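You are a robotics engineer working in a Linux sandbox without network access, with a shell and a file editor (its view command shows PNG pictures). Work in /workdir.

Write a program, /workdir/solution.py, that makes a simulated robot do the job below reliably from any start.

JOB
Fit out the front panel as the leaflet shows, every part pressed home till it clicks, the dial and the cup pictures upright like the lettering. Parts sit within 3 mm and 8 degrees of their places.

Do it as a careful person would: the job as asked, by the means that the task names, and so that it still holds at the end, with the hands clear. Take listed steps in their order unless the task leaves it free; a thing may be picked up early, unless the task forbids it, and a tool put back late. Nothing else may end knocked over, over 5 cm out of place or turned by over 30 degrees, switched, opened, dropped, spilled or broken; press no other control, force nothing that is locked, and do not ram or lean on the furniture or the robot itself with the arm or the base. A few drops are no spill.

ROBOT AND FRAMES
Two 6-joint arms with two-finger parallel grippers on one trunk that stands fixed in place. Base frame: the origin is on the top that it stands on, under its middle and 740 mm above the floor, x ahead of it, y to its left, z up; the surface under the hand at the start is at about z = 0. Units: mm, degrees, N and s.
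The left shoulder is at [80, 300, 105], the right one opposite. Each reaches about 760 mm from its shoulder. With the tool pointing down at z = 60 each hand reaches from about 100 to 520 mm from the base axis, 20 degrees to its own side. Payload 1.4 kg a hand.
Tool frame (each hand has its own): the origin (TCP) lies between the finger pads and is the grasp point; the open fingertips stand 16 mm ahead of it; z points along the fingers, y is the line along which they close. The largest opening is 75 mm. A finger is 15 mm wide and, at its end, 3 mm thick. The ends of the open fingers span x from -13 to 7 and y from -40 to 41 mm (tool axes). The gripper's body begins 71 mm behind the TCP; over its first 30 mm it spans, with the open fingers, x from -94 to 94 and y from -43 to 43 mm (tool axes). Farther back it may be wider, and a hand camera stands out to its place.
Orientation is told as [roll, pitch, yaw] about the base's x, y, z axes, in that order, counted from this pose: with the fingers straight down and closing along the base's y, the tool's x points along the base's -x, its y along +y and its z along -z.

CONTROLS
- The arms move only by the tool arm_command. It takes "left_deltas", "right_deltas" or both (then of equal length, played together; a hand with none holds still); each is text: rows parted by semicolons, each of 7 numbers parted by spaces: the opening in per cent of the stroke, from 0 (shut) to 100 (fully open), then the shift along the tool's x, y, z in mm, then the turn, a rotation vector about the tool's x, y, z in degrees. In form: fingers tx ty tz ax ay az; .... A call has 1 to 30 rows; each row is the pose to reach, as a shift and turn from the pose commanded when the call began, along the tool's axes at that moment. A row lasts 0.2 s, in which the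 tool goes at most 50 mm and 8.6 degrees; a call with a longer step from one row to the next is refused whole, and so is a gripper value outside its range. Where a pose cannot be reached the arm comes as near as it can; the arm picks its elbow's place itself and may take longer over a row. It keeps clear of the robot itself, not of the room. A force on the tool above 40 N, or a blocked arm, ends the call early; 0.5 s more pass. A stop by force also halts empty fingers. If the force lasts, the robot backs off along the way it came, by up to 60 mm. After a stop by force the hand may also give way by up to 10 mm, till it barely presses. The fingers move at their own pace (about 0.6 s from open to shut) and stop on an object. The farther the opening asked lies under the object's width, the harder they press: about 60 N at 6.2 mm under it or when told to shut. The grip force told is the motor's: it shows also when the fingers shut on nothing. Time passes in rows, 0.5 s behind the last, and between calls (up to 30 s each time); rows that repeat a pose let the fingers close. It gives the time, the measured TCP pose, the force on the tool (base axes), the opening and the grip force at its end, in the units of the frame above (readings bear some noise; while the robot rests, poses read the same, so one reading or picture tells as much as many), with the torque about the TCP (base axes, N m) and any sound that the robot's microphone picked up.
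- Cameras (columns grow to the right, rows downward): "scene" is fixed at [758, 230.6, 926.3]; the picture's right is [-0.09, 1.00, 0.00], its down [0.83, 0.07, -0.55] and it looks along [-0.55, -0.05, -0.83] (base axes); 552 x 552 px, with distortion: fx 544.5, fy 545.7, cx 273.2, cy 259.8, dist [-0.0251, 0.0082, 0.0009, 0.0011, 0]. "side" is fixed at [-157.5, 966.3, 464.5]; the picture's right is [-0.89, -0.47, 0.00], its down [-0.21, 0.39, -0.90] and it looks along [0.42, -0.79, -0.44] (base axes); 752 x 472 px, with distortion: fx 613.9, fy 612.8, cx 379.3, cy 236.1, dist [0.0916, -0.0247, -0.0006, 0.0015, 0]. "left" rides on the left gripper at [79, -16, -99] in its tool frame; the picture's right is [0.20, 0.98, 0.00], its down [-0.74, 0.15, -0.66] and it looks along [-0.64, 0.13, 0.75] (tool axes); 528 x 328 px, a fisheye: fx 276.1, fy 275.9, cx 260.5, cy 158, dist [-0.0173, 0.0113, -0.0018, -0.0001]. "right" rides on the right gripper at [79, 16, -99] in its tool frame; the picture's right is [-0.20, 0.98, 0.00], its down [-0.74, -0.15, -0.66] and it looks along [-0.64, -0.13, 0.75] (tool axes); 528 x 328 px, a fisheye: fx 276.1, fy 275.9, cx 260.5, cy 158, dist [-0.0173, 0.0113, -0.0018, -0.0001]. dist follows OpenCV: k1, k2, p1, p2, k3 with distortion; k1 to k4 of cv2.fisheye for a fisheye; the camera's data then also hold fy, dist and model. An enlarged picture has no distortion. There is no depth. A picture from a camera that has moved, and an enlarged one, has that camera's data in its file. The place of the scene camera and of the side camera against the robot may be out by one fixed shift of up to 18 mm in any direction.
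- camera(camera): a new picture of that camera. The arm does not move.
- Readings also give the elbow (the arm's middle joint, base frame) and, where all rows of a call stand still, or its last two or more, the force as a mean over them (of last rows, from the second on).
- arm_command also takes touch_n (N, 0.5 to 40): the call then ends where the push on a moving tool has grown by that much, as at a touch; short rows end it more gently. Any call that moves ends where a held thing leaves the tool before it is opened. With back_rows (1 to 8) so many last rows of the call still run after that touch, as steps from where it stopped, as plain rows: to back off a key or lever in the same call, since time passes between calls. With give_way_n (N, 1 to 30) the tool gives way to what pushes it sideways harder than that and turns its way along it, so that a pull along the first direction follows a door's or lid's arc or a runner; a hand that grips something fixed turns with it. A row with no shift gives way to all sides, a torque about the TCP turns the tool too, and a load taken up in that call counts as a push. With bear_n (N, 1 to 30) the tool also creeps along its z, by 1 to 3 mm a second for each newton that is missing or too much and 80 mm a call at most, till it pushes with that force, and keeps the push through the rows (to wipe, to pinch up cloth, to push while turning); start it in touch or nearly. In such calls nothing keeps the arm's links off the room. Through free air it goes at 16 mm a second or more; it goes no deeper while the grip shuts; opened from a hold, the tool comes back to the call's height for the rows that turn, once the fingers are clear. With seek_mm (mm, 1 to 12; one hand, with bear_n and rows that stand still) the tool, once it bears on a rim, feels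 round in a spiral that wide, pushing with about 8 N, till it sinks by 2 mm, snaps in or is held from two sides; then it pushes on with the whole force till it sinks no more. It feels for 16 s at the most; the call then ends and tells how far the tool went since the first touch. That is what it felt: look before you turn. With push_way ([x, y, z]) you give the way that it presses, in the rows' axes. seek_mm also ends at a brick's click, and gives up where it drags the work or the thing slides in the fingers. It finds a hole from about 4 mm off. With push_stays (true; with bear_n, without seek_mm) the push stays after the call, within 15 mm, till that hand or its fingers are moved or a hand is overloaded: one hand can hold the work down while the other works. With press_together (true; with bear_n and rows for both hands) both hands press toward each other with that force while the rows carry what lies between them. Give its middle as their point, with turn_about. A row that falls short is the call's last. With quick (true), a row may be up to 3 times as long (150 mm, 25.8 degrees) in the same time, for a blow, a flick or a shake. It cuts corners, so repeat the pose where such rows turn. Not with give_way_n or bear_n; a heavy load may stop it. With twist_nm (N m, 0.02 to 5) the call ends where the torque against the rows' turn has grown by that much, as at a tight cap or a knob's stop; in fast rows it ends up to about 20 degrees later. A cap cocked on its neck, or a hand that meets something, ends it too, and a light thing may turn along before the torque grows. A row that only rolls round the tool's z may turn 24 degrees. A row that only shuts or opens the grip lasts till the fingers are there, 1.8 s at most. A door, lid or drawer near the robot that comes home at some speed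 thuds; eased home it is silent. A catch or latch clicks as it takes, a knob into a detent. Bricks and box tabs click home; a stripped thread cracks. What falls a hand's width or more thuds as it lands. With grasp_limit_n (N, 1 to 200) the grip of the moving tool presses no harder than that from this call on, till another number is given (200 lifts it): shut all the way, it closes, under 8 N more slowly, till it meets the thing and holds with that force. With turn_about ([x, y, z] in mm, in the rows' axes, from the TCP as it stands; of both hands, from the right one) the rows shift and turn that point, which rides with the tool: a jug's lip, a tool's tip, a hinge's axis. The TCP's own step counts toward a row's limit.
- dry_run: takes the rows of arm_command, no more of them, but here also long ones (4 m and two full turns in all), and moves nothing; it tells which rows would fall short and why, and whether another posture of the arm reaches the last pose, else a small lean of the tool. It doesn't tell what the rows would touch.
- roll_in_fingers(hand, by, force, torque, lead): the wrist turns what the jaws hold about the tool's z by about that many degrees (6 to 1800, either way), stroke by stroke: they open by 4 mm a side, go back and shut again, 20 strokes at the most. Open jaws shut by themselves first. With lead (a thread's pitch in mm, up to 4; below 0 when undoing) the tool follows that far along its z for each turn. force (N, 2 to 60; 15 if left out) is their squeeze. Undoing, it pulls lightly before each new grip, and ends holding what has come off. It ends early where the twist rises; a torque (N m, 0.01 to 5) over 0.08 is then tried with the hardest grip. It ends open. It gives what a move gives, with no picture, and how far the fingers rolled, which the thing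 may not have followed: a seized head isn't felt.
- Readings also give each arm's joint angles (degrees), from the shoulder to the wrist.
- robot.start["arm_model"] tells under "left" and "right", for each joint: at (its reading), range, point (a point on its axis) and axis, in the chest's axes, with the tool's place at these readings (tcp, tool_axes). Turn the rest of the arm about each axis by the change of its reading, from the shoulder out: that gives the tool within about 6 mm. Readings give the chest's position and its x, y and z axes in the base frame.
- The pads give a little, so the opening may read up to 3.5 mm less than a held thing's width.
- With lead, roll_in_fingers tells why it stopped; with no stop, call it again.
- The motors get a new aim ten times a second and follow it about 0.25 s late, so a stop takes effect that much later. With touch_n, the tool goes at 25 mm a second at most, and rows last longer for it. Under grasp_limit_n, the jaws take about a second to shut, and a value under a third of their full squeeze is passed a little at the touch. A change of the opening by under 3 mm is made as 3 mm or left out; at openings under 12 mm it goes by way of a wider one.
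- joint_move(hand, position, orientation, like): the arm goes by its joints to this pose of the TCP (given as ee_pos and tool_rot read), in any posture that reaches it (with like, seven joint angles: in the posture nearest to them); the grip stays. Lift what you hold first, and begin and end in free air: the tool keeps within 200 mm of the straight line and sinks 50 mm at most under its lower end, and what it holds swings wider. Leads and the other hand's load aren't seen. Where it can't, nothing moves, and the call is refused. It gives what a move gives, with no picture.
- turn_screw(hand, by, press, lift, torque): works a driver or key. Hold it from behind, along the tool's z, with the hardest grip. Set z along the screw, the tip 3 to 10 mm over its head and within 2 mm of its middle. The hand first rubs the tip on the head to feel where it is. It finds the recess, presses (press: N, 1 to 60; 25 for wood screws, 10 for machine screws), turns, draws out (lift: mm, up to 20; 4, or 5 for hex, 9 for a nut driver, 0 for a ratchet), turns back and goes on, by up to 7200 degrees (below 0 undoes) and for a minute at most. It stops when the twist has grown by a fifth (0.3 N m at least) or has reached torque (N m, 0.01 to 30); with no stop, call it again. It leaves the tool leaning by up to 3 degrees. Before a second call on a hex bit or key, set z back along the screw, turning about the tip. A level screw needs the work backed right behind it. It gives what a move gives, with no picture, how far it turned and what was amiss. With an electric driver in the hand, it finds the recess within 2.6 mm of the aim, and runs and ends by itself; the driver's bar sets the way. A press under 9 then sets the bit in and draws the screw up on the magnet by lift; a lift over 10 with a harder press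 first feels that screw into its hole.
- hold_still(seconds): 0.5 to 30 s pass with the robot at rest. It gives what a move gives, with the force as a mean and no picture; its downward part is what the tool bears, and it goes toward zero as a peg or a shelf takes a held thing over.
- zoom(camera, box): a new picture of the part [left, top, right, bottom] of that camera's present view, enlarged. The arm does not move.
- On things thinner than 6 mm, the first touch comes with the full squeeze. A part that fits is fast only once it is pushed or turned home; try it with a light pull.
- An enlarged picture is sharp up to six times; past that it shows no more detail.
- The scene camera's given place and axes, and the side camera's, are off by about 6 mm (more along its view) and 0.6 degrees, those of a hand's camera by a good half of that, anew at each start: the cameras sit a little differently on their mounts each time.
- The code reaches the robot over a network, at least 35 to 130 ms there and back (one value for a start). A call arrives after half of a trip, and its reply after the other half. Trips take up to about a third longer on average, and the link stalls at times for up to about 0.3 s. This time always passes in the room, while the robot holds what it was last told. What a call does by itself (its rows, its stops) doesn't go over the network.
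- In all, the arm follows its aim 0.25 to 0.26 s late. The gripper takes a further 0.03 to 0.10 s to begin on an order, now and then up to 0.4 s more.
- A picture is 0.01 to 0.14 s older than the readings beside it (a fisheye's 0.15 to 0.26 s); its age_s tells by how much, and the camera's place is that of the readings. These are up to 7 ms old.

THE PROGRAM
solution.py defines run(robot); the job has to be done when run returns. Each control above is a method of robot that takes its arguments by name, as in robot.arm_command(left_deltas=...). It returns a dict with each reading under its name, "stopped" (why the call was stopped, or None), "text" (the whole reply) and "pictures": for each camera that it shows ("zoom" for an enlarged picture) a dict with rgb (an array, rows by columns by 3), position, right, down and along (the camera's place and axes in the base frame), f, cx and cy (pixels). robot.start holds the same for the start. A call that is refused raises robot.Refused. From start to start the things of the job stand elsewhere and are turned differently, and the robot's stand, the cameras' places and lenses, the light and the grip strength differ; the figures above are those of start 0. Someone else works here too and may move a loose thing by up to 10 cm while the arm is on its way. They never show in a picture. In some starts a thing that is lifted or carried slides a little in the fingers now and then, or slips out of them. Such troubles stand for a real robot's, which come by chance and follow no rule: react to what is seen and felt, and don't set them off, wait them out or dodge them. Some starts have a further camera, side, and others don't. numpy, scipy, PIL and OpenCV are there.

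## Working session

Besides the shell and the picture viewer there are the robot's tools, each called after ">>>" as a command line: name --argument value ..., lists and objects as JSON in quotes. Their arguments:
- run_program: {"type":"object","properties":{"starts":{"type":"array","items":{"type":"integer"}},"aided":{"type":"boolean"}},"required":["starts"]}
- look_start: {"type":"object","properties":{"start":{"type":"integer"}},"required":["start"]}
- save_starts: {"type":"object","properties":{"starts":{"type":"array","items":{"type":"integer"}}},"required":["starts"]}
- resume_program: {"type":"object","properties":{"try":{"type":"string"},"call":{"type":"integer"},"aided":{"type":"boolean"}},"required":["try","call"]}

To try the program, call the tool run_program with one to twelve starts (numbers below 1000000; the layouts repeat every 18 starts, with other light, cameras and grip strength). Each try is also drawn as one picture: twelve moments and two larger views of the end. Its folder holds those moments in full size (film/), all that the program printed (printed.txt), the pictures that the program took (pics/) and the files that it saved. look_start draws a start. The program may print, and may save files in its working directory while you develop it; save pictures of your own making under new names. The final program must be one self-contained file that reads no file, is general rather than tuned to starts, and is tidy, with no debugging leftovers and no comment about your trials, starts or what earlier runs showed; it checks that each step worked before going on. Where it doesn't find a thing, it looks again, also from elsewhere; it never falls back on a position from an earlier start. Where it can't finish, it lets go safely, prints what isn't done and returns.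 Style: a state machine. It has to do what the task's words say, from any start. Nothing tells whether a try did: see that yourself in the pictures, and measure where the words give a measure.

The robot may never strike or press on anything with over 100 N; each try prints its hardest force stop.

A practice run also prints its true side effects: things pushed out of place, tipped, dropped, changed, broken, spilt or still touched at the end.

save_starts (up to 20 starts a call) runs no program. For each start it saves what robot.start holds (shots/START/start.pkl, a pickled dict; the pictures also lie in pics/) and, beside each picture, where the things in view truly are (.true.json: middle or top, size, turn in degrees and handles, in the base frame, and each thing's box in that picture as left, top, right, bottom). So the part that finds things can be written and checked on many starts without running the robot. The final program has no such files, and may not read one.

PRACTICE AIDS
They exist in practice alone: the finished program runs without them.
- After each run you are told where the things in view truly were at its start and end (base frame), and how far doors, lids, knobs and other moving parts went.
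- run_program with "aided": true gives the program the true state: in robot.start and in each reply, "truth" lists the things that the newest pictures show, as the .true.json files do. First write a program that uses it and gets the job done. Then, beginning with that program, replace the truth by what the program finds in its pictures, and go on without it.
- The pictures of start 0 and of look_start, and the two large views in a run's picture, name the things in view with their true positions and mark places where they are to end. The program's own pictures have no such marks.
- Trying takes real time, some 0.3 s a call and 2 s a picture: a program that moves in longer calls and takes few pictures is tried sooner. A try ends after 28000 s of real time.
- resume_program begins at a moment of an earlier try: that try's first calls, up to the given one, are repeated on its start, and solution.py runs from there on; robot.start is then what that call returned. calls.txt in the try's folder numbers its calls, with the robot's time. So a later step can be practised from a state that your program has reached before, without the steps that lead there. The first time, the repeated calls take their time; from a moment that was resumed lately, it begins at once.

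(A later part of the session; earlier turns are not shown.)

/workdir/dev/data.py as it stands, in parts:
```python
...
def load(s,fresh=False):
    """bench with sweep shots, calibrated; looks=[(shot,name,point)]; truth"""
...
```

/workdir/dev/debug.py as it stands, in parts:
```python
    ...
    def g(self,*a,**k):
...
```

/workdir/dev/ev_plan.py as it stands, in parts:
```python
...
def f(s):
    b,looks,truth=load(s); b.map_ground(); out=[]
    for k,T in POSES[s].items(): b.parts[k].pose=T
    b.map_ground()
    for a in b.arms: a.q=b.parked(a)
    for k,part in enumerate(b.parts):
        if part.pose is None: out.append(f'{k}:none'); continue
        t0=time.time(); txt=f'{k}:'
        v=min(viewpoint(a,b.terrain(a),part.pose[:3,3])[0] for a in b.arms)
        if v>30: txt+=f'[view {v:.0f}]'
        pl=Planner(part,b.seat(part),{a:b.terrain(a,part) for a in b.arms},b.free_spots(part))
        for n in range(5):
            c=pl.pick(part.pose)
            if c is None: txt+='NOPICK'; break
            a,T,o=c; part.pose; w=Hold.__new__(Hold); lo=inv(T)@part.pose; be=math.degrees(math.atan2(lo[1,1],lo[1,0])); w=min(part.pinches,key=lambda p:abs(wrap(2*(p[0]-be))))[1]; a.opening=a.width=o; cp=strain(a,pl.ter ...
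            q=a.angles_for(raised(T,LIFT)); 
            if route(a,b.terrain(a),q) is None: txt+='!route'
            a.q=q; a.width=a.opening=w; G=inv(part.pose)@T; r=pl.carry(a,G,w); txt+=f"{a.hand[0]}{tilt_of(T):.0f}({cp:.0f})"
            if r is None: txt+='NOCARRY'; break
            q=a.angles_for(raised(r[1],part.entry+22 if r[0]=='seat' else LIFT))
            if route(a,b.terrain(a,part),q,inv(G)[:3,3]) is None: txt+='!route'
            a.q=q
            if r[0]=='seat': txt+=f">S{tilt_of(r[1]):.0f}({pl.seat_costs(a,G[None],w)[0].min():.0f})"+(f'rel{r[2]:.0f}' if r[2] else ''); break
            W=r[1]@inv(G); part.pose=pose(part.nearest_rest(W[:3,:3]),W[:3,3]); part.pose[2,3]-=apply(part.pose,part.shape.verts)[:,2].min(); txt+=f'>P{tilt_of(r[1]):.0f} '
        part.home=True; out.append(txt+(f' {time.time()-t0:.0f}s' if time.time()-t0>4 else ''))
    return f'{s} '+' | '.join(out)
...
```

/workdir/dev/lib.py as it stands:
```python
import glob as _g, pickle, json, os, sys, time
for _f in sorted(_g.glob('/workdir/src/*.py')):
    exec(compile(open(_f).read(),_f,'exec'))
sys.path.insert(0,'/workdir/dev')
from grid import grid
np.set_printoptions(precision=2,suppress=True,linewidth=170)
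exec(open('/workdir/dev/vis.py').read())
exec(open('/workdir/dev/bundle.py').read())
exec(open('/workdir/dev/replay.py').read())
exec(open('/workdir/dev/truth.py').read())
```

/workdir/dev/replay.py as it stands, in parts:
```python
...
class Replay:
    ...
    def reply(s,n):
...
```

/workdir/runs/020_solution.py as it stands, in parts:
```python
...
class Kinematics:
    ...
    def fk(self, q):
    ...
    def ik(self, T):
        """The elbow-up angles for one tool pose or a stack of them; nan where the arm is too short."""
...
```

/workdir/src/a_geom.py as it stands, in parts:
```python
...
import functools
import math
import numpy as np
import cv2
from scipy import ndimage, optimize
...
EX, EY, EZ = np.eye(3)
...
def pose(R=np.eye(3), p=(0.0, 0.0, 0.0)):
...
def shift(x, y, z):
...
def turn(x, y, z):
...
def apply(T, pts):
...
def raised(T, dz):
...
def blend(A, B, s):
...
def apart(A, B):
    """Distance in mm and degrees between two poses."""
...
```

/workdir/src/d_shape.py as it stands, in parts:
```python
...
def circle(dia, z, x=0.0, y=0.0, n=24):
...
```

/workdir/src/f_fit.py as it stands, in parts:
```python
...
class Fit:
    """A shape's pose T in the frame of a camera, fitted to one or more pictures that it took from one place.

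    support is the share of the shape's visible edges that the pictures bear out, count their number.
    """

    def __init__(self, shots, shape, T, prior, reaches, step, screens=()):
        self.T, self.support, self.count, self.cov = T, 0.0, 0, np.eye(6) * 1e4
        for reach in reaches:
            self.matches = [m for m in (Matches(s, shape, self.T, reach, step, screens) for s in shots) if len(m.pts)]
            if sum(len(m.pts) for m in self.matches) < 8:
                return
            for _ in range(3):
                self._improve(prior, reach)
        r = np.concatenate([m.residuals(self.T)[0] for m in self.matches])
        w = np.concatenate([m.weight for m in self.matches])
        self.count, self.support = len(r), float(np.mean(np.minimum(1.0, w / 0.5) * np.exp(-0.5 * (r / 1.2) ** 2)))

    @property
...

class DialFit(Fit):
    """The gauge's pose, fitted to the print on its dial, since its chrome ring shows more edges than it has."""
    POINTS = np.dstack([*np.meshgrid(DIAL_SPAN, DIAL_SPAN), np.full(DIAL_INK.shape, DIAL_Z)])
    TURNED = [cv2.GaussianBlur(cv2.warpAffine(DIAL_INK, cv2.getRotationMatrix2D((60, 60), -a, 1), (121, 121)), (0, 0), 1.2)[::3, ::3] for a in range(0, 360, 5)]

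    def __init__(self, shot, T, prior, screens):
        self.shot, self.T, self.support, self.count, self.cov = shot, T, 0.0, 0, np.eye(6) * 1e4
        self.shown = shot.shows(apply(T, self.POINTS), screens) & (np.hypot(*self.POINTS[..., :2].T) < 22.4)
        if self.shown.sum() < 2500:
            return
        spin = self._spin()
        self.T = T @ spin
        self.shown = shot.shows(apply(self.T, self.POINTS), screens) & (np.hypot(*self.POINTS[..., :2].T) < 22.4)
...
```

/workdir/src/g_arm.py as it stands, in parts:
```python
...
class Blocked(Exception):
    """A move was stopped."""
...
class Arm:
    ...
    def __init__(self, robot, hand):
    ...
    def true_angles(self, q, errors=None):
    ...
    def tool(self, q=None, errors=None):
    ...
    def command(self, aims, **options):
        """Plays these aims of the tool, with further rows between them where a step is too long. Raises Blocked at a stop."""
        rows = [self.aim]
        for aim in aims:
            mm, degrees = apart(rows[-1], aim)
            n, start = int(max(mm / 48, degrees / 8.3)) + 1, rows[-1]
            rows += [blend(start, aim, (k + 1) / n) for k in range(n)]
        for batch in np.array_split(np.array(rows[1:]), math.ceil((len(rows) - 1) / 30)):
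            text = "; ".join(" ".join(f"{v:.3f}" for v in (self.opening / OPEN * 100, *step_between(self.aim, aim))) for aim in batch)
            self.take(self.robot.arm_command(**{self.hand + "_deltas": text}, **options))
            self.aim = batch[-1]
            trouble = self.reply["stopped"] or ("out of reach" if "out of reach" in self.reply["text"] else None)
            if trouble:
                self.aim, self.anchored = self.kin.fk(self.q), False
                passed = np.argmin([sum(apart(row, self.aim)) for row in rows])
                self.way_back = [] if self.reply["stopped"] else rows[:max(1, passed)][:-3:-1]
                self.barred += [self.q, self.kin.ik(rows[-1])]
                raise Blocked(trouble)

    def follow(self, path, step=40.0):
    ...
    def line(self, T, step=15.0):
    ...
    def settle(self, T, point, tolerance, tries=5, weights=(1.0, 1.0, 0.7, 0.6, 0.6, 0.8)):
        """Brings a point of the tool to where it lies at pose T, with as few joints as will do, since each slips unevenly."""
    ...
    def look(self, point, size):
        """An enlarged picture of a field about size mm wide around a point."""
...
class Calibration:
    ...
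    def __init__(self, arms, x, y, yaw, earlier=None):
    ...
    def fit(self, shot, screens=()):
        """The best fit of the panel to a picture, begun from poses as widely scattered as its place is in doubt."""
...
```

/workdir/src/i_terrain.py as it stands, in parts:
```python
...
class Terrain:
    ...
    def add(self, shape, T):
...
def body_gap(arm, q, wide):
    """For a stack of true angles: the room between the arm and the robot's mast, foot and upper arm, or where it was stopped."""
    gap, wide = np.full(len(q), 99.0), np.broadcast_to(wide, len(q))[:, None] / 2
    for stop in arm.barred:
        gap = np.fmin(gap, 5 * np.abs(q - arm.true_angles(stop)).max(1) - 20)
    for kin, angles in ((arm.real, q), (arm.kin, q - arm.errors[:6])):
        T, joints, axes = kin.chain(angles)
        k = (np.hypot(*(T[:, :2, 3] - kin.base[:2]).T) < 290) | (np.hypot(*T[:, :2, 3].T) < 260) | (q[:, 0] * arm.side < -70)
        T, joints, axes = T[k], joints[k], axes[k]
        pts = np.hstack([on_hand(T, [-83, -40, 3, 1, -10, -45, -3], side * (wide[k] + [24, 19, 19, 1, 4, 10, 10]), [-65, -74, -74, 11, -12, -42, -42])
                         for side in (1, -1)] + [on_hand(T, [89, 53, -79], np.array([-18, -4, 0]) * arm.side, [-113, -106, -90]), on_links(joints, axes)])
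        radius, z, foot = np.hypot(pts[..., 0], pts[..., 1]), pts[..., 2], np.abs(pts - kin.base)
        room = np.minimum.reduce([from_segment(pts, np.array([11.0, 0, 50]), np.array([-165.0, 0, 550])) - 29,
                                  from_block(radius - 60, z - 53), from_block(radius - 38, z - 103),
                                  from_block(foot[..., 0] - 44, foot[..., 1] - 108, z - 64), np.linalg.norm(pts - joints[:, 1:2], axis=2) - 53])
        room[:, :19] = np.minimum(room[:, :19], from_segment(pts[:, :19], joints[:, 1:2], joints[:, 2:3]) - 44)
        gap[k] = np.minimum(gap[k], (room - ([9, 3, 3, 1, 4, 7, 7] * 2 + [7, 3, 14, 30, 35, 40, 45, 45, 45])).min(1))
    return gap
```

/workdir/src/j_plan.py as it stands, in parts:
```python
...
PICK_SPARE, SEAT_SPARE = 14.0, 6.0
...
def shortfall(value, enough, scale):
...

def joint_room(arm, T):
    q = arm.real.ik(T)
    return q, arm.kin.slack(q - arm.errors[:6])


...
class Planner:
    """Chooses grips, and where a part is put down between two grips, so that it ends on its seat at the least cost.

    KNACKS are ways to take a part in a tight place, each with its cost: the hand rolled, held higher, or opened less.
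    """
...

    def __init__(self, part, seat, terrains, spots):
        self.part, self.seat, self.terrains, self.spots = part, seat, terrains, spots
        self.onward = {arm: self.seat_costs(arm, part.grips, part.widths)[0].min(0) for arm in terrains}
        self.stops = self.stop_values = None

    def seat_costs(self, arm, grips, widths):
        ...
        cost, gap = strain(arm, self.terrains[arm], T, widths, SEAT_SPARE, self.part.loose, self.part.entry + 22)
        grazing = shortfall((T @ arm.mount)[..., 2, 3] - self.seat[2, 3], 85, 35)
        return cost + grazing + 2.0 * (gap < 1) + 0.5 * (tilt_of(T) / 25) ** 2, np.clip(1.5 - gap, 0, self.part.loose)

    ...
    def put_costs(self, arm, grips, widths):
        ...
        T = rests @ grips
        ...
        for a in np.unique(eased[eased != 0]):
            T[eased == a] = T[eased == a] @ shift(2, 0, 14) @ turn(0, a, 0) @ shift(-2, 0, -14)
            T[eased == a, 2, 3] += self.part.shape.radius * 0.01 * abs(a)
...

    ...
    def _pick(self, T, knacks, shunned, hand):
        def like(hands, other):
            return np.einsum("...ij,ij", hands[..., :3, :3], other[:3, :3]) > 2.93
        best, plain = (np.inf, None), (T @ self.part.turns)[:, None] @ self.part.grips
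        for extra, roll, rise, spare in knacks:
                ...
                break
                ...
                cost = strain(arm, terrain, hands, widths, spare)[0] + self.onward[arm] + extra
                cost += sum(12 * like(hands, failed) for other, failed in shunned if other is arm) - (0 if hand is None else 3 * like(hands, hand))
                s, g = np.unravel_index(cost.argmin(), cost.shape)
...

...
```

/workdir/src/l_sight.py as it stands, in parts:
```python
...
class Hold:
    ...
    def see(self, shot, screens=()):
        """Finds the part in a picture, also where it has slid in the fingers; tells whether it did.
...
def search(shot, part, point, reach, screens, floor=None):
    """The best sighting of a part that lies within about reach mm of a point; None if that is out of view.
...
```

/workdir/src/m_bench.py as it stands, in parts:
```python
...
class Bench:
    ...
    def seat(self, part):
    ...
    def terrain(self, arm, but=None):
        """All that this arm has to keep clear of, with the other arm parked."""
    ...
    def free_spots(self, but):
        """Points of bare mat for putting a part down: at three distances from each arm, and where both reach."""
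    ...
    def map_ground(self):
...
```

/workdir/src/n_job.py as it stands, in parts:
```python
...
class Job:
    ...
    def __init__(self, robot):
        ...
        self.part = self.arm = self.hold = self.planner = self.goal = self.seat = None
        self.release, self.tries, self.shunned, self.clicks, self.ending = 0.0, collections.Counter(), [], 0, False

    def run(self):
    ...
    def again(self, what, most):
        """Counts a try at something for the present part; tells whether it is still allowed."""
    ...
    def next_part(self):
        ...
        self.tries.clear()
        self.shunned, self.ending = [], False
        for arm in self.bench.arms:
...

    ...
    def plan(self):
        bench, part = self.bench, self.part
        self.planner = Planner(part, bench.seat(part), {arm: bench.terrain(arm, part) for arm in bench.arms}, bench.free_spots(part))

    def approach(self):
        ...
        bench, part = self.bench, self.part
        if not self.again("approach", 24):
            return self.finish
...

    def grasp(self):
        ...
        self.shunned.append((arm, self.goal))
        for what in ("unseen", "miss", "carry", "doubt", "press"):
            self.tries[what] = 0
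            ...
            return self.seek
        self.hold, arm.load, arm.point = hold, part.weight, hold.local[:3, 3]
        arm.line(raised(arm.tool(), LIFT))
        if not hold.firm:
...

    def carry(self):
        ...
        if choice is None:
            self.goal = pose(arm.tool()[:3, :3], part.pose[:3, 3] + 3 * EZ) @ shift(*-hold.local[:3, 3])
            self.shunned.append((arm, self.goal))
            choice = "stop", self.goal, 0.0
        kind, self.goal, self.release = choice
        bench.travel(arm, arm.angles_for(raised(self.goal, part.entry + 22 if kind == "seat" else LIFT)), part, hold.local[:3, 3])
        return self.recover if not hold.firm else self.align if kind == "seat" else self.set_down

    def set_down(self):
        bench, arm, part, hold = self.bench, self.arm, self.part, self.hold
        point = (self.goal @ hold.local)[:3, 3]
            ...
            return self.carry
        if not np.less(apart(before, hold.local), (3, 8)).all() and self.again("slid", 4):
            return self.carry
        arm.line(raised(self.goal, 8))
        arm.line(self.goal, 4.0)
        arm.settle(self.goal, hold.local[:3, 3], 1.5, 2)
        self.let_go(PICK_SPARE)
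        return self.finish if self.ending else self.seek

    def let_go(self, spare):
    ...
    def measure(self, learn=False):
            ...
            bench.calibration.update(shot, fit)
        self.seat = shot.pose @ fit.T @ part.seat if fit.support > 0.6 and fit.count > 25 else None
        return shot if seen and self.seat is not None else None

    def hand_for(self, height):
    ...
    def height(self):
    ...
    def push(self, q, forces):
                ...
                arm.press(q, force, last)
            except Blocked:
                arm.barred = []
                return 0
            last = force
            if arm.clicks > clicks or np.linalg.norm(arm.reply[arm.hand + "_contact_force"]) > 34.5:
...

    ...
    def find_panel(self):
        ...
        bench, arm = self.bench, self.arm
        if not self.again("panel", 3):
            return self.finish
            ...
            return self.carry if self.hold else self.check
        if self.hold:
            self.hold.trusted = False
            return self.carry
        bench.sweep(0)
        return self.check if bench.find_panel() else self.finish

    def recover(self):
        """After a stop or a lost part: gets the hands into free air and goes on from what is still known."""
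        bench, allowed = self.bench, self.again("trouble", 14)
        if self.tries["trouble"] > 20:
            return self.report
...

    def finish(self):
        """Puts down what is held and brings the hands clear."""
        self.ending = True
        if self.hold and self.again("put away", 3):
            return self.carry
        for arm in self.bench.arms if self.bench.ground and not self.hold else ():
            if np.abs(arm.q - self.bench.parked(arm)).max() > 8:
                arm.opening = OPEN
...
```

View /workdir/pics/g.png

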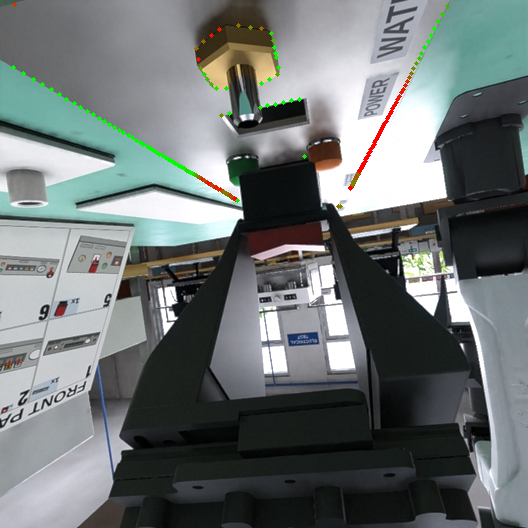

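```bash
cd /workdir; python3 - <<'E'
import pickle
x=pickle.load(open('/workdir/runs/020_start9/log.pkl','rb'))['log']
for n in list(range(161,170)):
    name,kw,r=x[n]
    if name=='arm_command':
        rows=kw['left_deltas'].split(';')
        print(n,len(rows),rows[-1],r['left_ee_pos'],r['left_contact_force'],r['left_joint angles'],r['stopped'],'|',' '.join(l for l in r['text'].split('\n') if not l.startswith(('left_','right_','chest','t:')))[:300])
x=pickle.load(open('/workdir/runs/020_start3/log.pkl','rb'))['log']
for n in (302,308):
    name,kw,r=x[n]; h=list(kw)[0].split('_')[0]
    print(n,h,len(kw[h+'_deltas'].split(';')),r[h+'_ee_pos'],r[h+'_joint angles'],'|',' '.join(l for l in r['text'].split('\n') if not l.startswith(('left_','right_','chest','t:')))[:300])
E
W=170 dev/lg 020_start3 "pick|!!|plan|again" 302 400; cat src/b_kin.py | sed -n 1,103p
```

```text
161 8  0.000 -5.996 -2.122 7.382 1.575 -0.212 1.292 [188.0, 11.4, 62.7] [0.3, 0.6, 0.7] [91.3, 6.1, 0.0, 127.3, 41.6, 126.7, -93.0] None | left joints allow a turn about the tool's z of: [20.0, -220.0]
162 4  0.000 1.369 0.681 -1.124 -0.973 0.636 -0.952 [187.5, 10.5, 62.7] [-0.1, -1.1, 0.4] [91.6, 5.9, 0.0, 127.7, 40.7, 127.0, -92.5] None | left joints allow a turn about the tool's z of: [20.0, -220.0]
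163 6  0.000 -36.461 -19.235 22.188 4.146 -7.635 3.622 [187.0, 11.1, 59.7] [-0.5, 0.3, 11.0] [91.7, 6.0, 0.0, 128.4, 39.7, 127.0, -92.6] None | left hand out of reach, approached as far as the arm can: row 4 (row 4: the arm would meet the robot's body; short by 5.0 mm and 1.0 degrees) left joints allow a turn about the tool's z of: [20.0, -180.0]
164 4  0.000 1.610 1.546 -1.019 -0.278 0.450 -0.394 [187.0, 11.1, 59.7] [-1.9, 1.8, 11.6] [91.7, 6.0, 0.0, 128.4, 39.7, 127.0, -92.5] None | left joints allow a turn about the tool's z of: [20.0, -220.0]
166 2  0.000 0.000 0.000 0.000 0.000 0.000 0.000 [187.0, 11.1, 59.7] [-2.4, 1.6, 11.7] [91.7, 6.0, 0.0, 128.4, 39.6, 127.1, -92.5] None | left joints allow a turn about the tool's z of: [20.0, -220.0]
167 3  37.467 0.000 0.000 0.000 0.000 0.000 0.000 [187.3, 12.1, 59.9] [-1.6, 2.2, 10.3] [91.7, 6.1, 0.0, 128.5, 39.7, 127.4, -92.4] None | left joints allow a turn about the tool's z of: [20.0, -220.0]
168 6  37.467 7.740 -0.243 -9.663 0.188 0.300 0.023 [186.5, 12.7, 60.7] [0.0, -1.4, 3.4] [91.5, 6.0, 0.0, 127.9, 40.9, 126.6, -92.4] None | left joints allow a turn about the tool's z of: [20.0, -220.0]
169 4  37.467 6.672 0.181 -9.899 0.413 -0.716 0.175 [182.5, 15.4, 62.6] [-1.4, -0.1, 2.5] [91.2, 5.4, 0.0, 126.1, 44.9, 123.5, -92.8] None | left joints allow a turn about the tool's z of: [20.0, -220.0]
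302 left 24 [78.0, 147.5, 65.2] [54.0, 6.8, 0.0, 125.8, 75.1, 70.6, 28.5] | left hand out of reach, approached as far as the arm can: row 22 (row 22: the arm would meet the robot's body; short by 9.0 mm and 8.0 degrees) left joints allow a turn about the tool's z of: [160.0, -90.0]
308 left 7 [71.2, 148.6, 70.1] [59.1, -1.0, 0.0, 127.5, 73.9, 75.2, 37.1] | left hand out of reach, approached as far as the arm can: row 4 (row 4: the arm would meet the robot's body; short by 4.0 mm and 3.0 degrees) left joints allow a turn about the tool's z of: [170.0, -80.0]
302 pick left tilt 32.13 y 0.00 [65.9 143.1 23.2] open 34.00
303 !! Blocked out of reach
308 pick left tilt 23.90 y 0.00 [64.2 141.7 23.5] open 34.00
309 !! Blocked out of reach
314 pick left tilt 35.82 y -0.15 [66.8 141.1 21.4] open 36.50
315 !! Blocked out of reach
320 pick left tilt 23.75 y -0.10 [64.1 141.7 23.5] open 36.50
321 !! Blocked out of reach
326 pick left tilt 15.84 y -0.00 [62.2 143.5 24.7] open 34.00
327 !! Blocked out of reach
332 pick left tilt 35.89 y 0.15 [66.8 141. 21.3] open 36.50
334 again [55.2 143.2 9.1] moved [-0.4 -0.7 0.4 0. -0.1 0.2] v68
334 pick left tilt 35.76 y 0.15 [66.3 140.3 21.7] open 36.50
339 plan None
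351 pick left tilt 3.82 y 0.02 [54.9 143. 25.7] open 38.50
353 again [54.4 146.4 9.2] moved [-0.6 0.3 0.4 0.3 -0.2 0.2] v72
353 pick left tilt 4.10 y 0.02 [54.3 143.2 26. ] open 38.50
358 plan stop tilt 7.42 [135.7 87.6 26. ] rel 0.00
369 pick right tilt 0.12 y 0.00 [138.6 96. 26.1] open 34.00
373 again [137.9 98. 9.2] moved [1.3 2.1 0.2 -0.4 -0.1 0.2] v76
373 pick right tilt 0.29 y -0.00 [139.8 98.2 26.3] open 34.00
381 plan seat tilt 1.19 [256.1 -43.5 59.1] rel 0.00
# --------------------------------------------------------------------------- kinematics
class Kinematics:
    """One arm: a turning base, three pitch joints, a sideways wrist joint and the roll.

    Its six angles q are the azimuth, the three pitches, the sideways lean and the roll, in degrees;
    they differ from the robot's joint readings only by signs and offsets.
    """
    MOVING = [0, 1, 3, 4, 5, 6]
    MASSES = [0.0, 1.47, 0.98, 0.87, 0.0, 0.9]

    def __init__(self, model, chest):
        pts = np.array(model["point"], float)[self.MOVING] + chest
        axes = np.array(model["axis"], float)[self.MOVING]
        at = np.array(model["at"], float)[self.MOVING]
        tool = pose(orthonormal(np.array(model["tool_axes"], float).T), np.array(model["tcp"]) + chest)
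        self.base = np.array([pts[0, 0], pts[0, 1], pts[1, 2]])
        n = unit(axes[1])
        out = np.cross(n, EZ)
        wrist = pts[5] + axes[5] * ((pts[4] - pts[5]) @ axes[5])
        links = [pts[2] - pts[1], pts[3] - pts[2], wrist - pts[3]]
        self.reach_out = float((pts[1] - self.base) @ out)
        self.lengths = np.array([math.hypot(v @ out, v[2]) for v in links])
        pitch = [math.degrees(math.atan2(v @ out, v[2])) % 360 for v in links]
        pitch[0] = wrap(pitch[0])
        self.tip = -apply(inv(tool), wrist)
        frame = rot((0, 0, math.degrees(math.atan2(out[1], out[0])))) @ rot((0, pitch[2], 0))
        lean, roll = self._wrist(frame.T @ tool[:3, :3])
        q = np.array([math.degrees(math.atan2(out[1], out[0])), pitch[0], pitch[1] - pitch[0], pitch[2] - pitch[1], lean, roll])
        self.sign = np.sign([axes[0] @ EZ, axes[1] @ n, axes[2] @ n, axes[3] @ n, axes[4] @ frame[:, 0], axes[5] @ tool[:3, 2]])
        self.offset = q - self.sign * at
        limits = np.array(model["range"], float)[self.MOVING] * self.sign[:, None] + self.offset[:, None]
        self.low, self.high = limits.min(1), limits.max(1)

    @staticmethod
    def _wrist(M):
        return math.degrees(math.atan2(-M[1, 2], M[2, 2])), math.degrees(math.atan2(-M[0, 1], M[0, 0]))

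    def from_reading(self, angles):
        return self.sign * np.array(angles, float)[self.MOVING] + self.offset

    def to_reading(self, q):
        angles = np.zeros(7)
        angles[self.MOVING] = (q - self.offset) * self.sign
        return angles

    def chain(self, q):
        """For one set of angles or a stack: the tool's pose, with a point on each joint's axis and that axis."""
        a = np.radians(q)[..., None]
        cos, sin, pitch = np.cos(a), np.sin(a), np.cumsum(a[..., 1:4, :], -2)
        out, n = cos[..., 0, :] * EX + sin[..., 0, :] * EY, cos[..., 0, :] * EY - sin[..., 0, :] * EX
        along = out[..., None, :] * np.sin(pitch) + EZ * np.cos(pitch)
        pts, axes, T = np.empty(a.shape[:-1] + (3,)), np.empty(a.shape[:-1] + (3,)), np.zeros(a.shape[:-2] + (4, 4))
        pts[..., 0, :], pts[..., 1, :] = self.base, self.base + self.reach_out * out
        pts[..., 2:5, :] = pts[..., 1:2, :] + np.cumsum(along * self.lengths[:, None], -2)
        pts[..., 5, :] = pts[..., 4, :]
        x, ahead = out * np.cos(pitch[..., 2, :]) - EZ * np.sin(pitch[..., 2, :]), along[..., 2, :]
        y, z = n * cos[..., 4, :] + ahead * sin[..., 4, :], ahead * cos[..., 4, :] - n * sin[..., 4, :]
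        axes[..., 0, :], axes[..., 1:4, :], axes[..., 4, :], axes[..., 5, :] = EZ, n[..., None, :], x, z
        T[..., :3, 0], T[..., :3, 1], T[..., :3, 2] = x * cos[..., 5, :] + y * sin[..., 5, :], y * cos[..., 5, :] - x * sin[..., 5, :], z
        T[..., :3, 3], T[..., 3, 3] = pts[..., 4, :] + T[..., :3, :3] @ self.tip, 1.0
        return T, pts, axes

    def fk(self, q):
        return self.chain(q)[0]

    def jacobian(self, q, point):
        """The shift in mm of a point of the tool and its turn in degrees (base axes) for one degree of each joint."""
        T, pts, axes = self.chain(q)
        return np.vstack([np.cross(axes, apply(T, point) - pts).T * math.radians(1), axes.T])

    def torques(self, q, point, force):
        """The torques in N m with which a point of the tool exerts a force."""
        return force @ self.jacobian(q, point)[:3] / math.radians(1000)

    def loads(self, q):
        """The torque in N m that the arm's own weight puts on each joint."""
        T, pts, axes = self.chain(q)
        centres = np.array([pts[0], (pts[1] + pts[2]) / 2, (pts[2] + pts[3]) / 2, (pts[3] + pts[4]) / 2, pts[4], apply(T, (-40, 0, -105))])
        arms = ((centres[None] - pts[:, None]) * np.triu(np.tile(self.MASSES, (6, 1)))[..., None]).sum(1)
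        return (axes * np.cross(arms, -0.00981 * EZ)).sum(1)

    def ik(self, T):
        """The elbow-up angles for one tool pose or a stack of them; nan where the arm is too short."""
        R = T[..., :3, :3]
        w = T[..., :3, 3] - R @ self.tip - self.base
        radius, azimuth = np.hypot(w[..., 0], w[..., 1]), np.arctan2(w[..., 1], w[..., 0])
        ca, sa = np.cos(azimuth)[..., None], np.sin(azimuth)[..., None]
        out, across, up = ca * R[..., 0, :] + sa * R[..., 1, :], ca * R[..., 1, :] - sa * R[..., 0, :], R[..., 2, :]
        pitch = np.arctan2(out[..., 2], up[..., 2]) % (2 * math.pi)
        sp, cp = np.sin(pitch), np.cos(pitch)
        a, b, c = self.lengths
        u, v = radius - self.reach_out - c * sp, w[..., 2] - c * cp
        bend = (u * u + v * v - a * a - b * b) / (2 * a * b)
        elbow = np.arccos(np.where((np.abs(bend) < 1) & (radius > 40), bend, np.nan))
        shoulder = np.arctan2(u, v) - np.arctan2(b * np.sin(elbow), a + b * bend)
        lean = np.arctan2(-across[..., 2], out[..., 2] * sp + up[..., 2] * cp)
        roll = np.arctan2(up[..., 1] * sp - out[..., 1] * cp, out[..., 0] * cp - up[..., 0] * sp)
        return np.degrees(np.stack([azimuth, shoulder, elbow, pitch - shoulder - elbow, lean, roll], -1))

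    def slack(self, q):
        """Degrees to the nearest end of a joint, the stretched elbow included; below 0 out of reach."""
        room = np.minimum(np.minimum(q - self.low, self.high - q).min(-1), (q[..., 2] - 12) / 2)
        return np.nan_to_num(room, nan=-99.0)
```

```bash
cd /workdir; head -22 src/a_geom.py; python3 - <<'E'
import re
def sub(f,a,b,n=1):
    s=open(f).read(); assert s.count(a)==n,(f,a,s.count(a)); open(f,'w').write(s.replace(a,b))
sub('src/f_fit.py','''        self.count, self.support = len(r), float(np.mean(np.minimum(1.0, w / 0.5) * np.exp(-0.5 * (r / 1.2) ** 2)))
''','''        nearness = np.concatenate([apply(self.T, m.pts)[:, 2] ** -2.0 for m in self.matches])
        self.count, self.support = len(r), float(np.average(np.minimum(1.0, w / 0.5) * np.exp(-0.5 * (r / 1.2) ** 2), weights=nearness))
''')
sub('src/f_fit.py','''    support is the share of the shape's visible edges that the pictures bear out, count their number.''','''    support is the share of the shape's visible edges that the pictures bear out, the near ones above all; count is their number.''')
sub('src/f_fit.py','''p))



class DialFit''','''p))


class DialFit''')
sub('src/j_plan.py','@ turn(0, a, 0) @ shift(-2, 0, -14)','@ turn(0, -a, 0) @ shift(-2, 0, -14)')
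sub('src/j_plan.py','''    def __init__(self, part, seat, terrains, spots):
        self.part, self.seat, self.terrains, self.spots = part, seat, terrains, spots
''','''    def __init__(self, part, seat, terrains, spots, tried):
        self.part, self.seat, self.terrains, self.spots, self.tried = part, seat, terrains, spots, tried
''')
sub('src/j_plan.py','''        grazing = shortfall((T @ arm.mount)[..., 2, 3] - self.seat[2, 3], 85, 35)
        return cost + grazing + 2.0''','''        eye = (T @ arm.mount)[..., :3, 3] - self.seat[:3, 3]
        cost += shortfall(eye[..., 2], 85, 35) + 60 * self.part.pictured * (eye[..., 2] < 0.47 * np.linalg.norm(eye, axis=-1))
        cost += sum(4 * alike(T, hand) for other, hand in self.tried if other is arm)
        return cost + 2.0''')
sub('src/j_plan.py','''        def like(hands, other):
            return np.einsum("...ij,ij", hands[..., :3, :3], other[:3, :3]) > 2.93
''','')
sub('src/j_plan.py','12 * like(hands','12 * alike(hands'); sub('src/j_plan.py','3 * like(hands','3 * alike(hands')
sub('src/j_plan.py','''def joint_room(''','''def alike(hands, other):
    return np.einsum("...ij,ij", hands[..., :3, :3], other[:3, :3]) > 2.93


def joint_room(''')
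sub('src/j_plan.py','''    KNACKS are ways''','''    tried: the arms and poses of the hand with which it has been at its seat before; each such try makes the like cost more.
    KNACKS are ways''')
sub('src/i_terrain.py','5 * np.abs(q - arm.true_angles(stop)).max(1) - 20','3.5 * np.abs(q - arm.true_angles(stop)).max(1) - 20')
sub('src/g_arm.py','''            self.aim = batch[-1]
            trouble = self.reply["stopped"] or ("out of reach" if "out of reach" in self.reply["text"] else None)
            if trouble:
                self.aim, self.anchored = self.kin.fk(self.q), False
                passed = np.argmin([sum(apart(row, self.aim)) for row in rows])
                self.way_back = [] if self.reply["stopped"] else rows[:max(1, passed)][:-3:-1]
                self.barred += [self.q, self.kin.ik(rows[-1])]
                raise Blocked(trouble)
''','''            short = re.search(r"out of reach.*?row (\\d+).*?short by ([\\d.]+) mm and ([\\d.]+)", self.reply["text"])
            if self.reply["stopped"] or "out of reach" in self.reply["text"]:
                self.way_back, aim = [], self.kin.fk(self.q)
                if short and not self.reply["stopped"]:
                    *passed, missed = [self.aim, *batch[:int(short[1])]]
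                    share = np.divide([float(short[2]), float(short[3])], np.add(apart(passed[-1], missed), 0.01)).max()
                    self.way_back, aim = passed[:-3:-1], blend(missed, passed[-1], min(1.0, share))
                self.aim, self.anchored = aim, False
                self.barred += [self.q, self.kin.ik(rows[-1])]
                raise Blocked(self.reply["stopped"] or "out of reach")
            self.aim = batch[-1]
''')
sub('src/n_job.py','''        self.release, self.tries, self.shunned, self.clicks, self.ending = 0.0, collections.Counter(), [], 0, False
''','''        self.release, self.tries, self.clicks, self.ending = 0.0, collections.Counter(), 0, False
        self.picked, self.shunned, self.tried = None, [], []
''')
sub('src/n_job.py','self.shunned, self.ending = [], False','self.shunned, self.tried = [], []')
sub('src/n_job.py','bench.free_spots(part))','bench.free_spots(part), self.tried)')
sub('src/n_job.py','self.again("approach", 24)','self.again("approach", 45)')
sub('src/n_job.py','''        self.hold, arm.load, arm.point = hold, part.weight, hold.local[:3, 3]
''','''        self.hold, self.picked, arm.load, arm.point = hold, arm.tool(), part.weight, hold.local[:3, 3]
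''')
sub('src/n_job.py','''            self.goal = pose(arm.tool()[:3, :3], part.pose[:3, 3] + 3 * EZ) @ shift(*-hold.local[:3, 3])
            self.shunned.append((arm, self.goal))
            choice = "stop", self.goal, 0.0
        kind, self.goal, self.release = choice
''','''            self.shunned.append((arm, self.picked))
        kind, self.goal, self.release = choice or ("back", raised(self.picked, 1.0), 0.0)
        self.tried += [(arm, self.goal)] * (kind == "seat")
''')
sub('src/n_job.py','''        return self.recover if not hold.firm else self.align if kind == "seat" else self.set_down

    def set_down(self):
''','''        return {"seat": self.align, "stop": self.look_down, "back": self.set_down}[kind] if hold.firm else self.recover

    def look_down(self):
        """Makes sure that the spot is bare and that the part has kept its place in the fingers."""
''')
sub('src/n_job.py','''        if not np.less(apart(before, hold.local), (3, 8)).all() and self.again("slid", 4):
            return self.carry
        arm.line(raised(self.goal, 8))
        arm.line(self.goal, 4.0)
        arm.settle(self.goal, hold.local[:3, 3], 1.5, 2)
''','''        return self.carry if not np.less(apart(before, hold.local), (3, 8)).all() and self.again("slid", 4) else self.set_down

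    def set_down(self):
        arm = self.arm
        arm.line(raised(self.goal, 8))
        arm.line(self.goal, 4.0)
        arm.settle(self.goal, self.hold.local[:3, 3], 1.5, 2)
''')
sub('src/n_job.py','''        self.seat = shot.pose @ fit.T @ part.seat if fit.support > 0.6 and fit.count > 25 else None
''','''        seat = shot.pose @ fit.T @ part.seat
        self.seat = seat if fit.count > 25 and fit.support > (0.45 if apart(seat, bench.seat(part))[0] < 3 else 0.6) else None
''')
sub('src/n_job.py','''            except Blocked:
                arm.barred = []
                return 0
''','''            except Blocked:
                arm.barred = []
                return 0 if arm.reply["stopped"] else last
''')
sub('src/n_job.py','self.again("panel", 3)','self.again("panel", 8)')
sub('src/n_job.py','''self.again("trouble", 14)
        if self.tries["trouble"] > 20:''','''self.again("trouble", 24)
        if self.tries["trouble"] > 34:''')
sub('src/n_job.py','''        if self.hold:
            self.hold.see(self.arm.look(self.hold.pose[:3, 3], 120))
            return self.carry
''','''        if self.hold:
            self.hold.see(self.arm.look(self.hold.pose[:3, 3], 120))
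            return self.carry if self.again("stuck", 6) else self.lay_down
''')
sub('src/n_job.py','''    def finish(self):
        """Puts down what is held and brings the hands clear."""
        self.ending = True
        if self.hold and self.again("put away", 3):
            return self.carry
        for arm in self.bench.arms if self.bench.ground and not self.hold else ():
''','''    def lay_down(self):
        """Where there is no way on with a part: lowers it on to what lies under it."""
        arm, pts = self.arm, apply(self.hold.pose, self.part.shape.verts)
        with contextlib.suppress(Blocked):
            arm.line(raised(arm.tool(), min(0.0, (self.planner.terrains[arm].height(pts) - pts[:, 2]).max())), 8.0)
        self.let_go(PICK_SPARE)
        return self.finish if self.ending else self.seek

    def finish(self):
        """Puts down what is held and brings the hands clear."""
        self.ending = True
        if self.hold:
            return self.carry if self.again("put away", 2) else self.lay_down
        for arm in self.bench.arms if self.bench.ground else ():
''')
sub('src/n_job.py','("unseen", "miss", "carry", "doubt", "press")','("unseen", "miss", "carry", "doubt", "press", "stuck", "spot", "slid")')
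sub('src/a_geom.py','import math\n','import math\nimport re\n')
sub('dev/ev_plan.py','b.free_spots(part))','b.free_spots(part),[])')
E
python3 dev/ev_plan.py 2>&1 | cut -c1-420
```

```text
import collections
import contextlib
import copy
import functools
import math
import numpy as np
import cv2
from scipy import ndimage, optimize

# --------------------------------------------------------------------------- geometry
EX, EY, EZ = np.eye(3)
TOOL_DOWN = np.diag([-1.0, 1.0, -1.0])


def unit(v):
    return v / max(float(np.linalg.norm(v)), 1e-12)


def rot(vec):
    """Rotation matrix of a rotation vector in degrees."""
    return cv2.Rodrigues(np.radians(np.asarray(vec, float)))[0]

0 0:l0(0)>S0(0) | 1:l0(0)>S0(0) | 2:l0(0)>S0(0) | 3:l0(0)>S0(0) | 4:l0(0)>S0(0) | 5:l28(6)>S28(2)rel0 | 6:l12(2)>P1 r45(3)>S36(5)rel3 | 7:l3(0)>P1 l41(3)>S40(6)rel8 | 8:l31(2)>P33 r0(0)>S0(2)rel5 | 9:l0(0)>S0(0) | 10:l0(0)>S0(0)
1 0:l0(0)>S0(0) | 1:l8(0)>S8(0) | 2:l0(0)>S0(0) | 3:l4(0)>S4(0) | 4:l16(0)>S16(1) | 5:l16(0)>S16(1) | 6:l3(0)>P1 r45(3)>S36(5)rel3 | 7:l45(4)>S36(5)rel3 | 8:r10(1)>P10 r38(2)>S44(9)rel7 | 9:l0(0)>S0(0) | 10:l4(0)>S4(0)
2 0:l16(11)>S16(8)rel1 | 1:l0(0)>S0(0) | 2:l16(0)>S16(1) | 3:l12(0)>S12(1) | 4:l16(0)>S16(1) | 5:l12(0)>S12(2)rel1 | 6:r37(4)>S44(7)rel3 | 7:l43(4)>S40(8)rel5 | 8:r21(1)>P22 r38(2)>S44(9)rel7 | 9:l0(0)>S0(0) | 10:r0(0)>S0(0)
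3 0:l15(1)>P41 l0(0)>S0(0) | 1:l0(0)>S0(4) | 2:l16(0)>S16(9)rel0 | 3:l32(4)>P32 l8(0)>S8(0) | 4:l8(0)>S8(0) | 5:r12(0)>S12(0) | 6:l37(4)>S48(11)rel4 | 7:r7(0)>P7 r45(3)>S36(5)rel4 | 8:r33(2)>S24(3)rel7 | 9:l8(0)>S8(0) | 10:r0(0)>S0(0)
4 0:l27(2)>S12(0) | 1:l0(0)>S0(0) | 2:l8(1)>S8(0) | 3:l8(0)>S8(4) | 4:l0(0)>S0(0) | 5:l20(8)>S20(1)rel0 | 6:r37(4)>S44(7)rel3 | 7:r45(3)>S36(5)rel3 | 8:r42(4)>P35 r4(0)>S4(2)rel5 | 9:l0(0)>S0(0) | 10:r0(0)>S0(0)
5 0:l0(0)>S0(0) | 1:r12(0)>S12(4) | 2:l4(0)>S4(0) | 3:r12(0)>S12(0) | 4:l12(0)>S12(0) | 5:r9(0)>S12(0) | 6:r23(8)>P19 r45(3)>S36(5)rel4 | 7:l11(0)>P11 l41(3)>S40(6)rel3 | 8:r46(3)>S36(5)rel7 | 9:l0(0)>S0(0) | 10:r0(0)>S0(0)
6 0:l0(0)>S0(0) | 1:l17(3)>S8(0) | 2:l0(0)>S0(0) | 3:l4(0)>S4(1) | 4:l0(0)>S0(0) | 5:l12(0)>S12(0) | 6:l6(0)>P1 l45(3)>S36(5)rel3 | 7:r45(3)>S36(5)rel3 | 8:NOPICK | 9:l0(0)>S0(0) | 10:l0(0)>S0(0)
7 0:l24(7)>S24(3)rel1 | 1:l48(8)>P34 l0(0)>S0(0) | 2:l25(1)>P37 l0(0)>S0(0) | 3:l34(2)>P41 l0(0)>S0(0) 4s | 4:l20(1)>S20(1)rel0 | 5:r2(0)>S4(0) | 6:l49(4)>S32(4)rel2 | 7:r16(2)>P15 l45(3)>S36(5)rel3 | 8:r2(0)>P2 l50(8)>S32(10)rel9 | 9:l4(0)>S4(0) | 10:l0(0)>S0(0)
8 0:l16(0)>S16(1) | 1:r12(0)>S12(0) | 2:r4(0)>S4(0) | 3:r0(0)>S0(0) | 4:r12(0)>S12(0) | 5:r0(0)>S0(0) | 6:r7(0)>P7 r45(3)>S36(8)rel4 | 7:r3(0)>P3 r41(3)>S40(6)rel3 | 8:r2(0)>P2 r42(5)>S40(8)rel7 | 9:l24(5)>S24(2) | 10:r4(0)>S4(0)
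9 0:l33(2)>P41 l0(0)>S0(0) | 1:l0(0)>S0(0) | 2:l0(0)>S0(4) | 3:l4(0)>S4(4) | 4:l19(1)>P18 l46(3)>P34 l8(0)>S8(0) 6s | 5:r0(0)>S0(0) | 6:l41(3)>S28(4)rel5 | 7:l29(3)>S52(8)rel7 | 8:r2(0)>P2 r42(5)>S40(10)rel7 | 9:l28(1)>S28(2) | 10:r0(0)>S0(0)
10 0:l33(2)>P41 l0(0)>S0(0) | 1:l0(0)>S0(0) | 2:l12(1)>S12(4) | 3:l12(3)>S12(8)rel1 | 4:l0(0)>S0(4) | 5:r2(0)>S20(1)rel0 | 6:r45(10)>S36(6)rel4 | 7:l19(1)>P19 l45(3)>S36(5)rel3 | 8:r38(2)>S44(9)rel7 | 9:l0(0)>S0(0) | 10:r0(0)>S0(0)
11 0:l0(0)>S0(0) | 1:l4(0)>S4(0) | 2:l0(0)>S0(0) | 3:l0(0)>S0(0) | 4:l4(0)>S4(0) | 5:r10(1)>S28(2)rel0 | 6:r1(0)>P1 r45(3)>S36(5)rel4 | 7:r35(6)>S52(12)rel8 | 8:r6(4)>P6 r38(2)>S44(7)rel7 | 9:l20(3)>S20(1) | 10:r0(0)>S0(0)
12 0:l8(1)>S8(0) | 1:l0(0)>S0(6)rel1 | 2:r8(3)>S8(2) | 3:l0(0)>S0(4) | 4:l4(0)>S4(0) | 5:r0(0)>S0(0) | 6:r12(0)>P35 r37(2)>S44(7)rel3 | 7:r34(2)>S48(11)rel5 | 8:r2(0)>P2 l46(3)>S36(5)rel7 | 9:l36(5)>S36(5) | 10:r24(1)>S24(2)
13 0:l0(0)>S0(0) | 1:l2(0)>P32 l0(0)>S0(0) | 2:l0(5)>S0(0) | 3:l0(0)>S0(0) | 4:l0(0)>S0(0) | 5:l28(3)>S28(2)rel0 | 6:r37(4)>S44(9)rel2 | 7:r41(3)>S40(6)rel3 | 8:l42(3)>P35 l0(0)>S0(2)rel5 | 9:l0(0)>S0(0) | 10:r0(0)>S0(0)
14 0:l4(0)>S4(0) | 1:l0(0)>S0(4) | 2:l0(0)>S0(0) | 3:l4(0)>S4(0) | 4:l4(0)>S4(0) | 5:r8(0)>S8(0) | 6:r37(4)>S44(7)rel2 | 7:r41(3)>S40(6)rel3 | 8:r42(3)>S40(6)rel7 | 9:l4(0)>S4(0) | 10:r0(0)>S0(0)
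15 0:l28(5)>S28(4)rel1 | 1:r0(0)>S0(0) | 2:l0(0)>P0 r0(0)>S0(0) | 3:r0(0)>S0(0) | 4:r0(0)>S0(0) | 5:r0(0)>S0(0) | 6:r42(11)>S40(6)rel10 | 7:r3(0)>P1 r45(3)>S36(5)rel4 | 8:r2(0)>P2 r46(3)>S36(6)rel7 | 9:l0(0)>S0(0) | 10:r0(0)>S0(0)
16 0:l30(8)>S8(0) | 1:l0(0)>S0(0) | 2:l0(0)>S0(0) | 3:l0(0)>S0(0) | 4:l0(0)>S0(0) | 5:l28(1)>S28(4)rel0 | 6:r41(3)>S40(6)rel3 | 7:l37(4)>S44(7)rel3 | 8:r42(5)>S40(8)rel7 | 9:l0(0)>S0(0) | 10:r0(0)>S0(0)
17 0:l0(0)>S0(0) | 1:l0(0)>S0(4) | 2:r4(0)>S4(0) | 3:l0(0)>S0(4) | 4:l4(1)>S4(0) | 5:r20(1)>S20(1)rel0 | 6:r13(2)>P38 r37(2)>S44(7)rel3 | 7:r31(5)>S52(10)rel8 | 8:r46(3)>P36 r0(0)>S0(2)rel5 | 9:l0(0)>S0(0) | 10:r0(0)>S0(0)
```

```bash
cd /workdir; cat dev/data.py | head -40; cat > /tmp/a.py <<'E'
exec(open('/workdir/dev/data.py').read())
POSES=pickle.load(open('/workdir/cache/poses.pkl','rb'))
s=6
b,looks,truth=load(s); b.map_ground()
for k,T in POSES[s].items(): b.parts[k].pose=T
b.map_ground()
for p in b.parts[:8]: p.home=True
part=b.parts[8]; print(part.pose); P=part.pose[:3,3]
t=b.terrain(b.arms[0],part); i,j=(P[:2]-t.CORNER).astype(int); H=t.heights[i-100:i+100,j-100:j+100]
im=cv2.applyColorMap(np.clip(H*5,0,255).astype(np.uint8),cv2.COLORMAP_JET); im=cv2.resize(im,None,fx=3,fy=3,interpolation=0)
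for v in apply(part.pose,part.shape.verts): cv2.circle(im,(int((v[1]-P[1]+100)*3),int((v[0]-P[0]+100)*3)),2,(255,255,255),-1)
best=min(looks,key=lambda x:np.linalg.norm(np.array(x[0] if not hasattr(x,'pose') else x.pose[:3,3])[:2]-P[:2])) if looks else None
sh=[x for x in best if hasattr(x,'rgb')][0] if not hasattr(best,'rgb') else best
cv2.imwrite('pics/g.png',np.hstack([im,cv2.resize(sh.rgb[:,:,::-1],(600,600))]))
E
python3 /tmp/a.py
```

```text
exec(open('/workdir/dev/lib.py').read())
DIRS={s:('012' if s in (7,9) else '013' if s<7 else '014')+f'_start{s}' for s in range(18)}
COL=dict(yellow=(0,255,255),green=(0,255,0),blue=(255,80,0),red=(0,0,255),orange=(0,140,255),brown=(30,60,120),white=(255,255,255),dark=(255,0,255))
def load(s,fresh=False):
    """bench with sweep shots, calibrated; looks=[(shot,name,point)]; truth"""
    robot=Replay(DIRS[s]); b=Bench(robot); x=pickle.load(open(robot.dir+'/looks.pkl','rb')); idx={n:(name,p) for n,name,p in x['looks']}
    cf=f'/workdir/cache/cal{s}.pkl'; c=pickle.load(open(cf,'rb')) if os.path.exists(cf) and not fresh else None
    looks,cal=[],[]
    for n,(name,kw,r) in enumerate(robot.log):
        if name=='zoom':
            a=b.arms[kw['camera']=='right']; robot.n=n
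            if kw['box']==[130,68,390,328] and len(b.shots)==0:
                if c is None: a.find_fingers()
            elif len(b.shots)<24: b.shots.append(a.zoom(kw['box']))
            elif n in idx: looks.append((a.zoom(kw['box']),*idx[n]))
            else: cal.append(a.zoom(kw['box']))
        elif 'refused' not in r:
            for a in b.arms: a.take(r)
    if c is None:
        ok=b.find_panel(); p0=b.calibration.place.copy(); oks=[b.see_panel(x) for x in cal]
        c=dict(mounts=[a.mount for a in b.arms],errors=[a.errors for a in b.arms],place=b.calibration.place,cov=b.calibration.cov,ok=ok,oks=oks,p0=p0); pickle.dump(c,open(cf,'wb'))
    for a,m,e in zip(b.arms,c['mounts'],c['errors']): a.mount=m; a.learn(e)
    b.calibration=Calibration(b.arms,*c['place']); b.calibration.cov=c['cov']; b.c=c; b.cal_shots=cal
    return b,looks,x['truth']
def show_ground(ground,spots,leaf,truth):
    h=ground.heights[::2,::2]; im=np.dstack([np.where(h>20,80,h*20),ground.mat*70+np.where(h>20,0,h*20),np.where(h>20,60+h*.45,h*20)]).astype(np.uint8)[::-1,::-1].copy()
    P=lambda p:(int((800-p[1])/2),int((900-p[0])/2))
    if leaf is not None: cv2.polylines(im,[np.array([P(p) for p in apply(leaf,rect(420,193,0,0,96))])],True,(255,255,0),1)
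    for t in truth:
        if 'leaf' in t['name'] or 'board' in t['name']: cv2.polylines(im,[np.array([P(p) for p in apply(pose(rot((0,0,t['yaw'])),t['centre']),rect(*t['size'][:2],0))])],True,(0,0,255),1)
        else: cv2.drawMarker(im,P(t['centre']),(0,0,0),cv2.MARKER_CROSS,14,2)
    for s in spots: cv2.circle(im,P(s.point),int(3+s.strength*14),COL[s.cue],2)
    return im
def pmap(f,xs):
    import multiprocessing as mp
    cv2.setNumThreads(1)
    with mp.get_context('fork').Pool(2) as p: return p.map(f,list(xs),1)
[[  0.03  -0.65  -0.76 399.41]
 [  0.03   0.76  -0.65 118.87]
 [  1.    -0.     0.04  20.49]
 [  0.     0.     0.     1.  ]]Traceback (most recent call last):
  File "/tmp/a.py", line 12, in <module>
    best=min(looks,key=lambda x:np.linalg.norm(np.array(x[0] if not hasattr(x,'pose') else x.pose[:3,3])[:2]-P[:2])) if looks else None
         ~~~^^^^^^^^^^^^^^^^^^^^^^^^^^^^^^^^^^^^^^^^^^^^^^^^^^^^^^^^^^^^^^^^^^^^^^^^^^^^^^^^^^^^^^^^^^^^^^^^^^^^^^^^
  File "/tmp/a.py", line 12, in <lambda>
    best=min(looks,key=lambda x:np.linalg.norm(np.array(x[0] if not hasattr(x,'pose') else x.pose[:3,3])[:2]-P[:2])) if looks else None
                                               ~~~~~~~~~~~~~~~~~~~~~~~~~~~~~~~~~~~~~~~~~~~~~~~~~~~~~~~~~^^^^
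IndexError: too many indices for array: array is 0-dimensional, but 1 were indexed
```

View /workdir/pics/g.png

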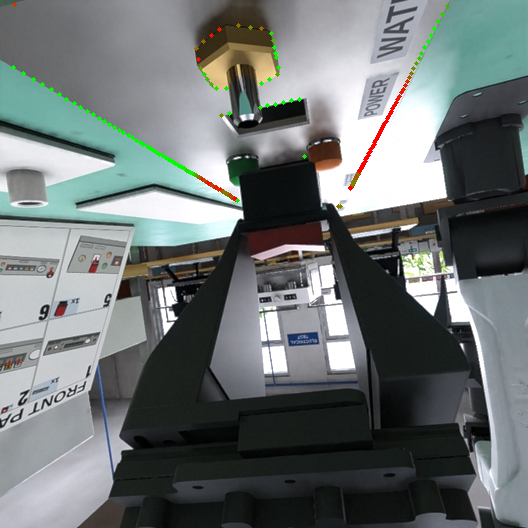

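```bash
cd /workdir; sed -i '/^best=min/d; s/^sh=.*/sh=min(looks,key=lambda x:np.linalg.norm(np.array(x[2])[:2]-P[:2]))[0]/' /tmp/a.py; python3 /tmp/a.py >/dev/null && echo done
```

```text
done
```

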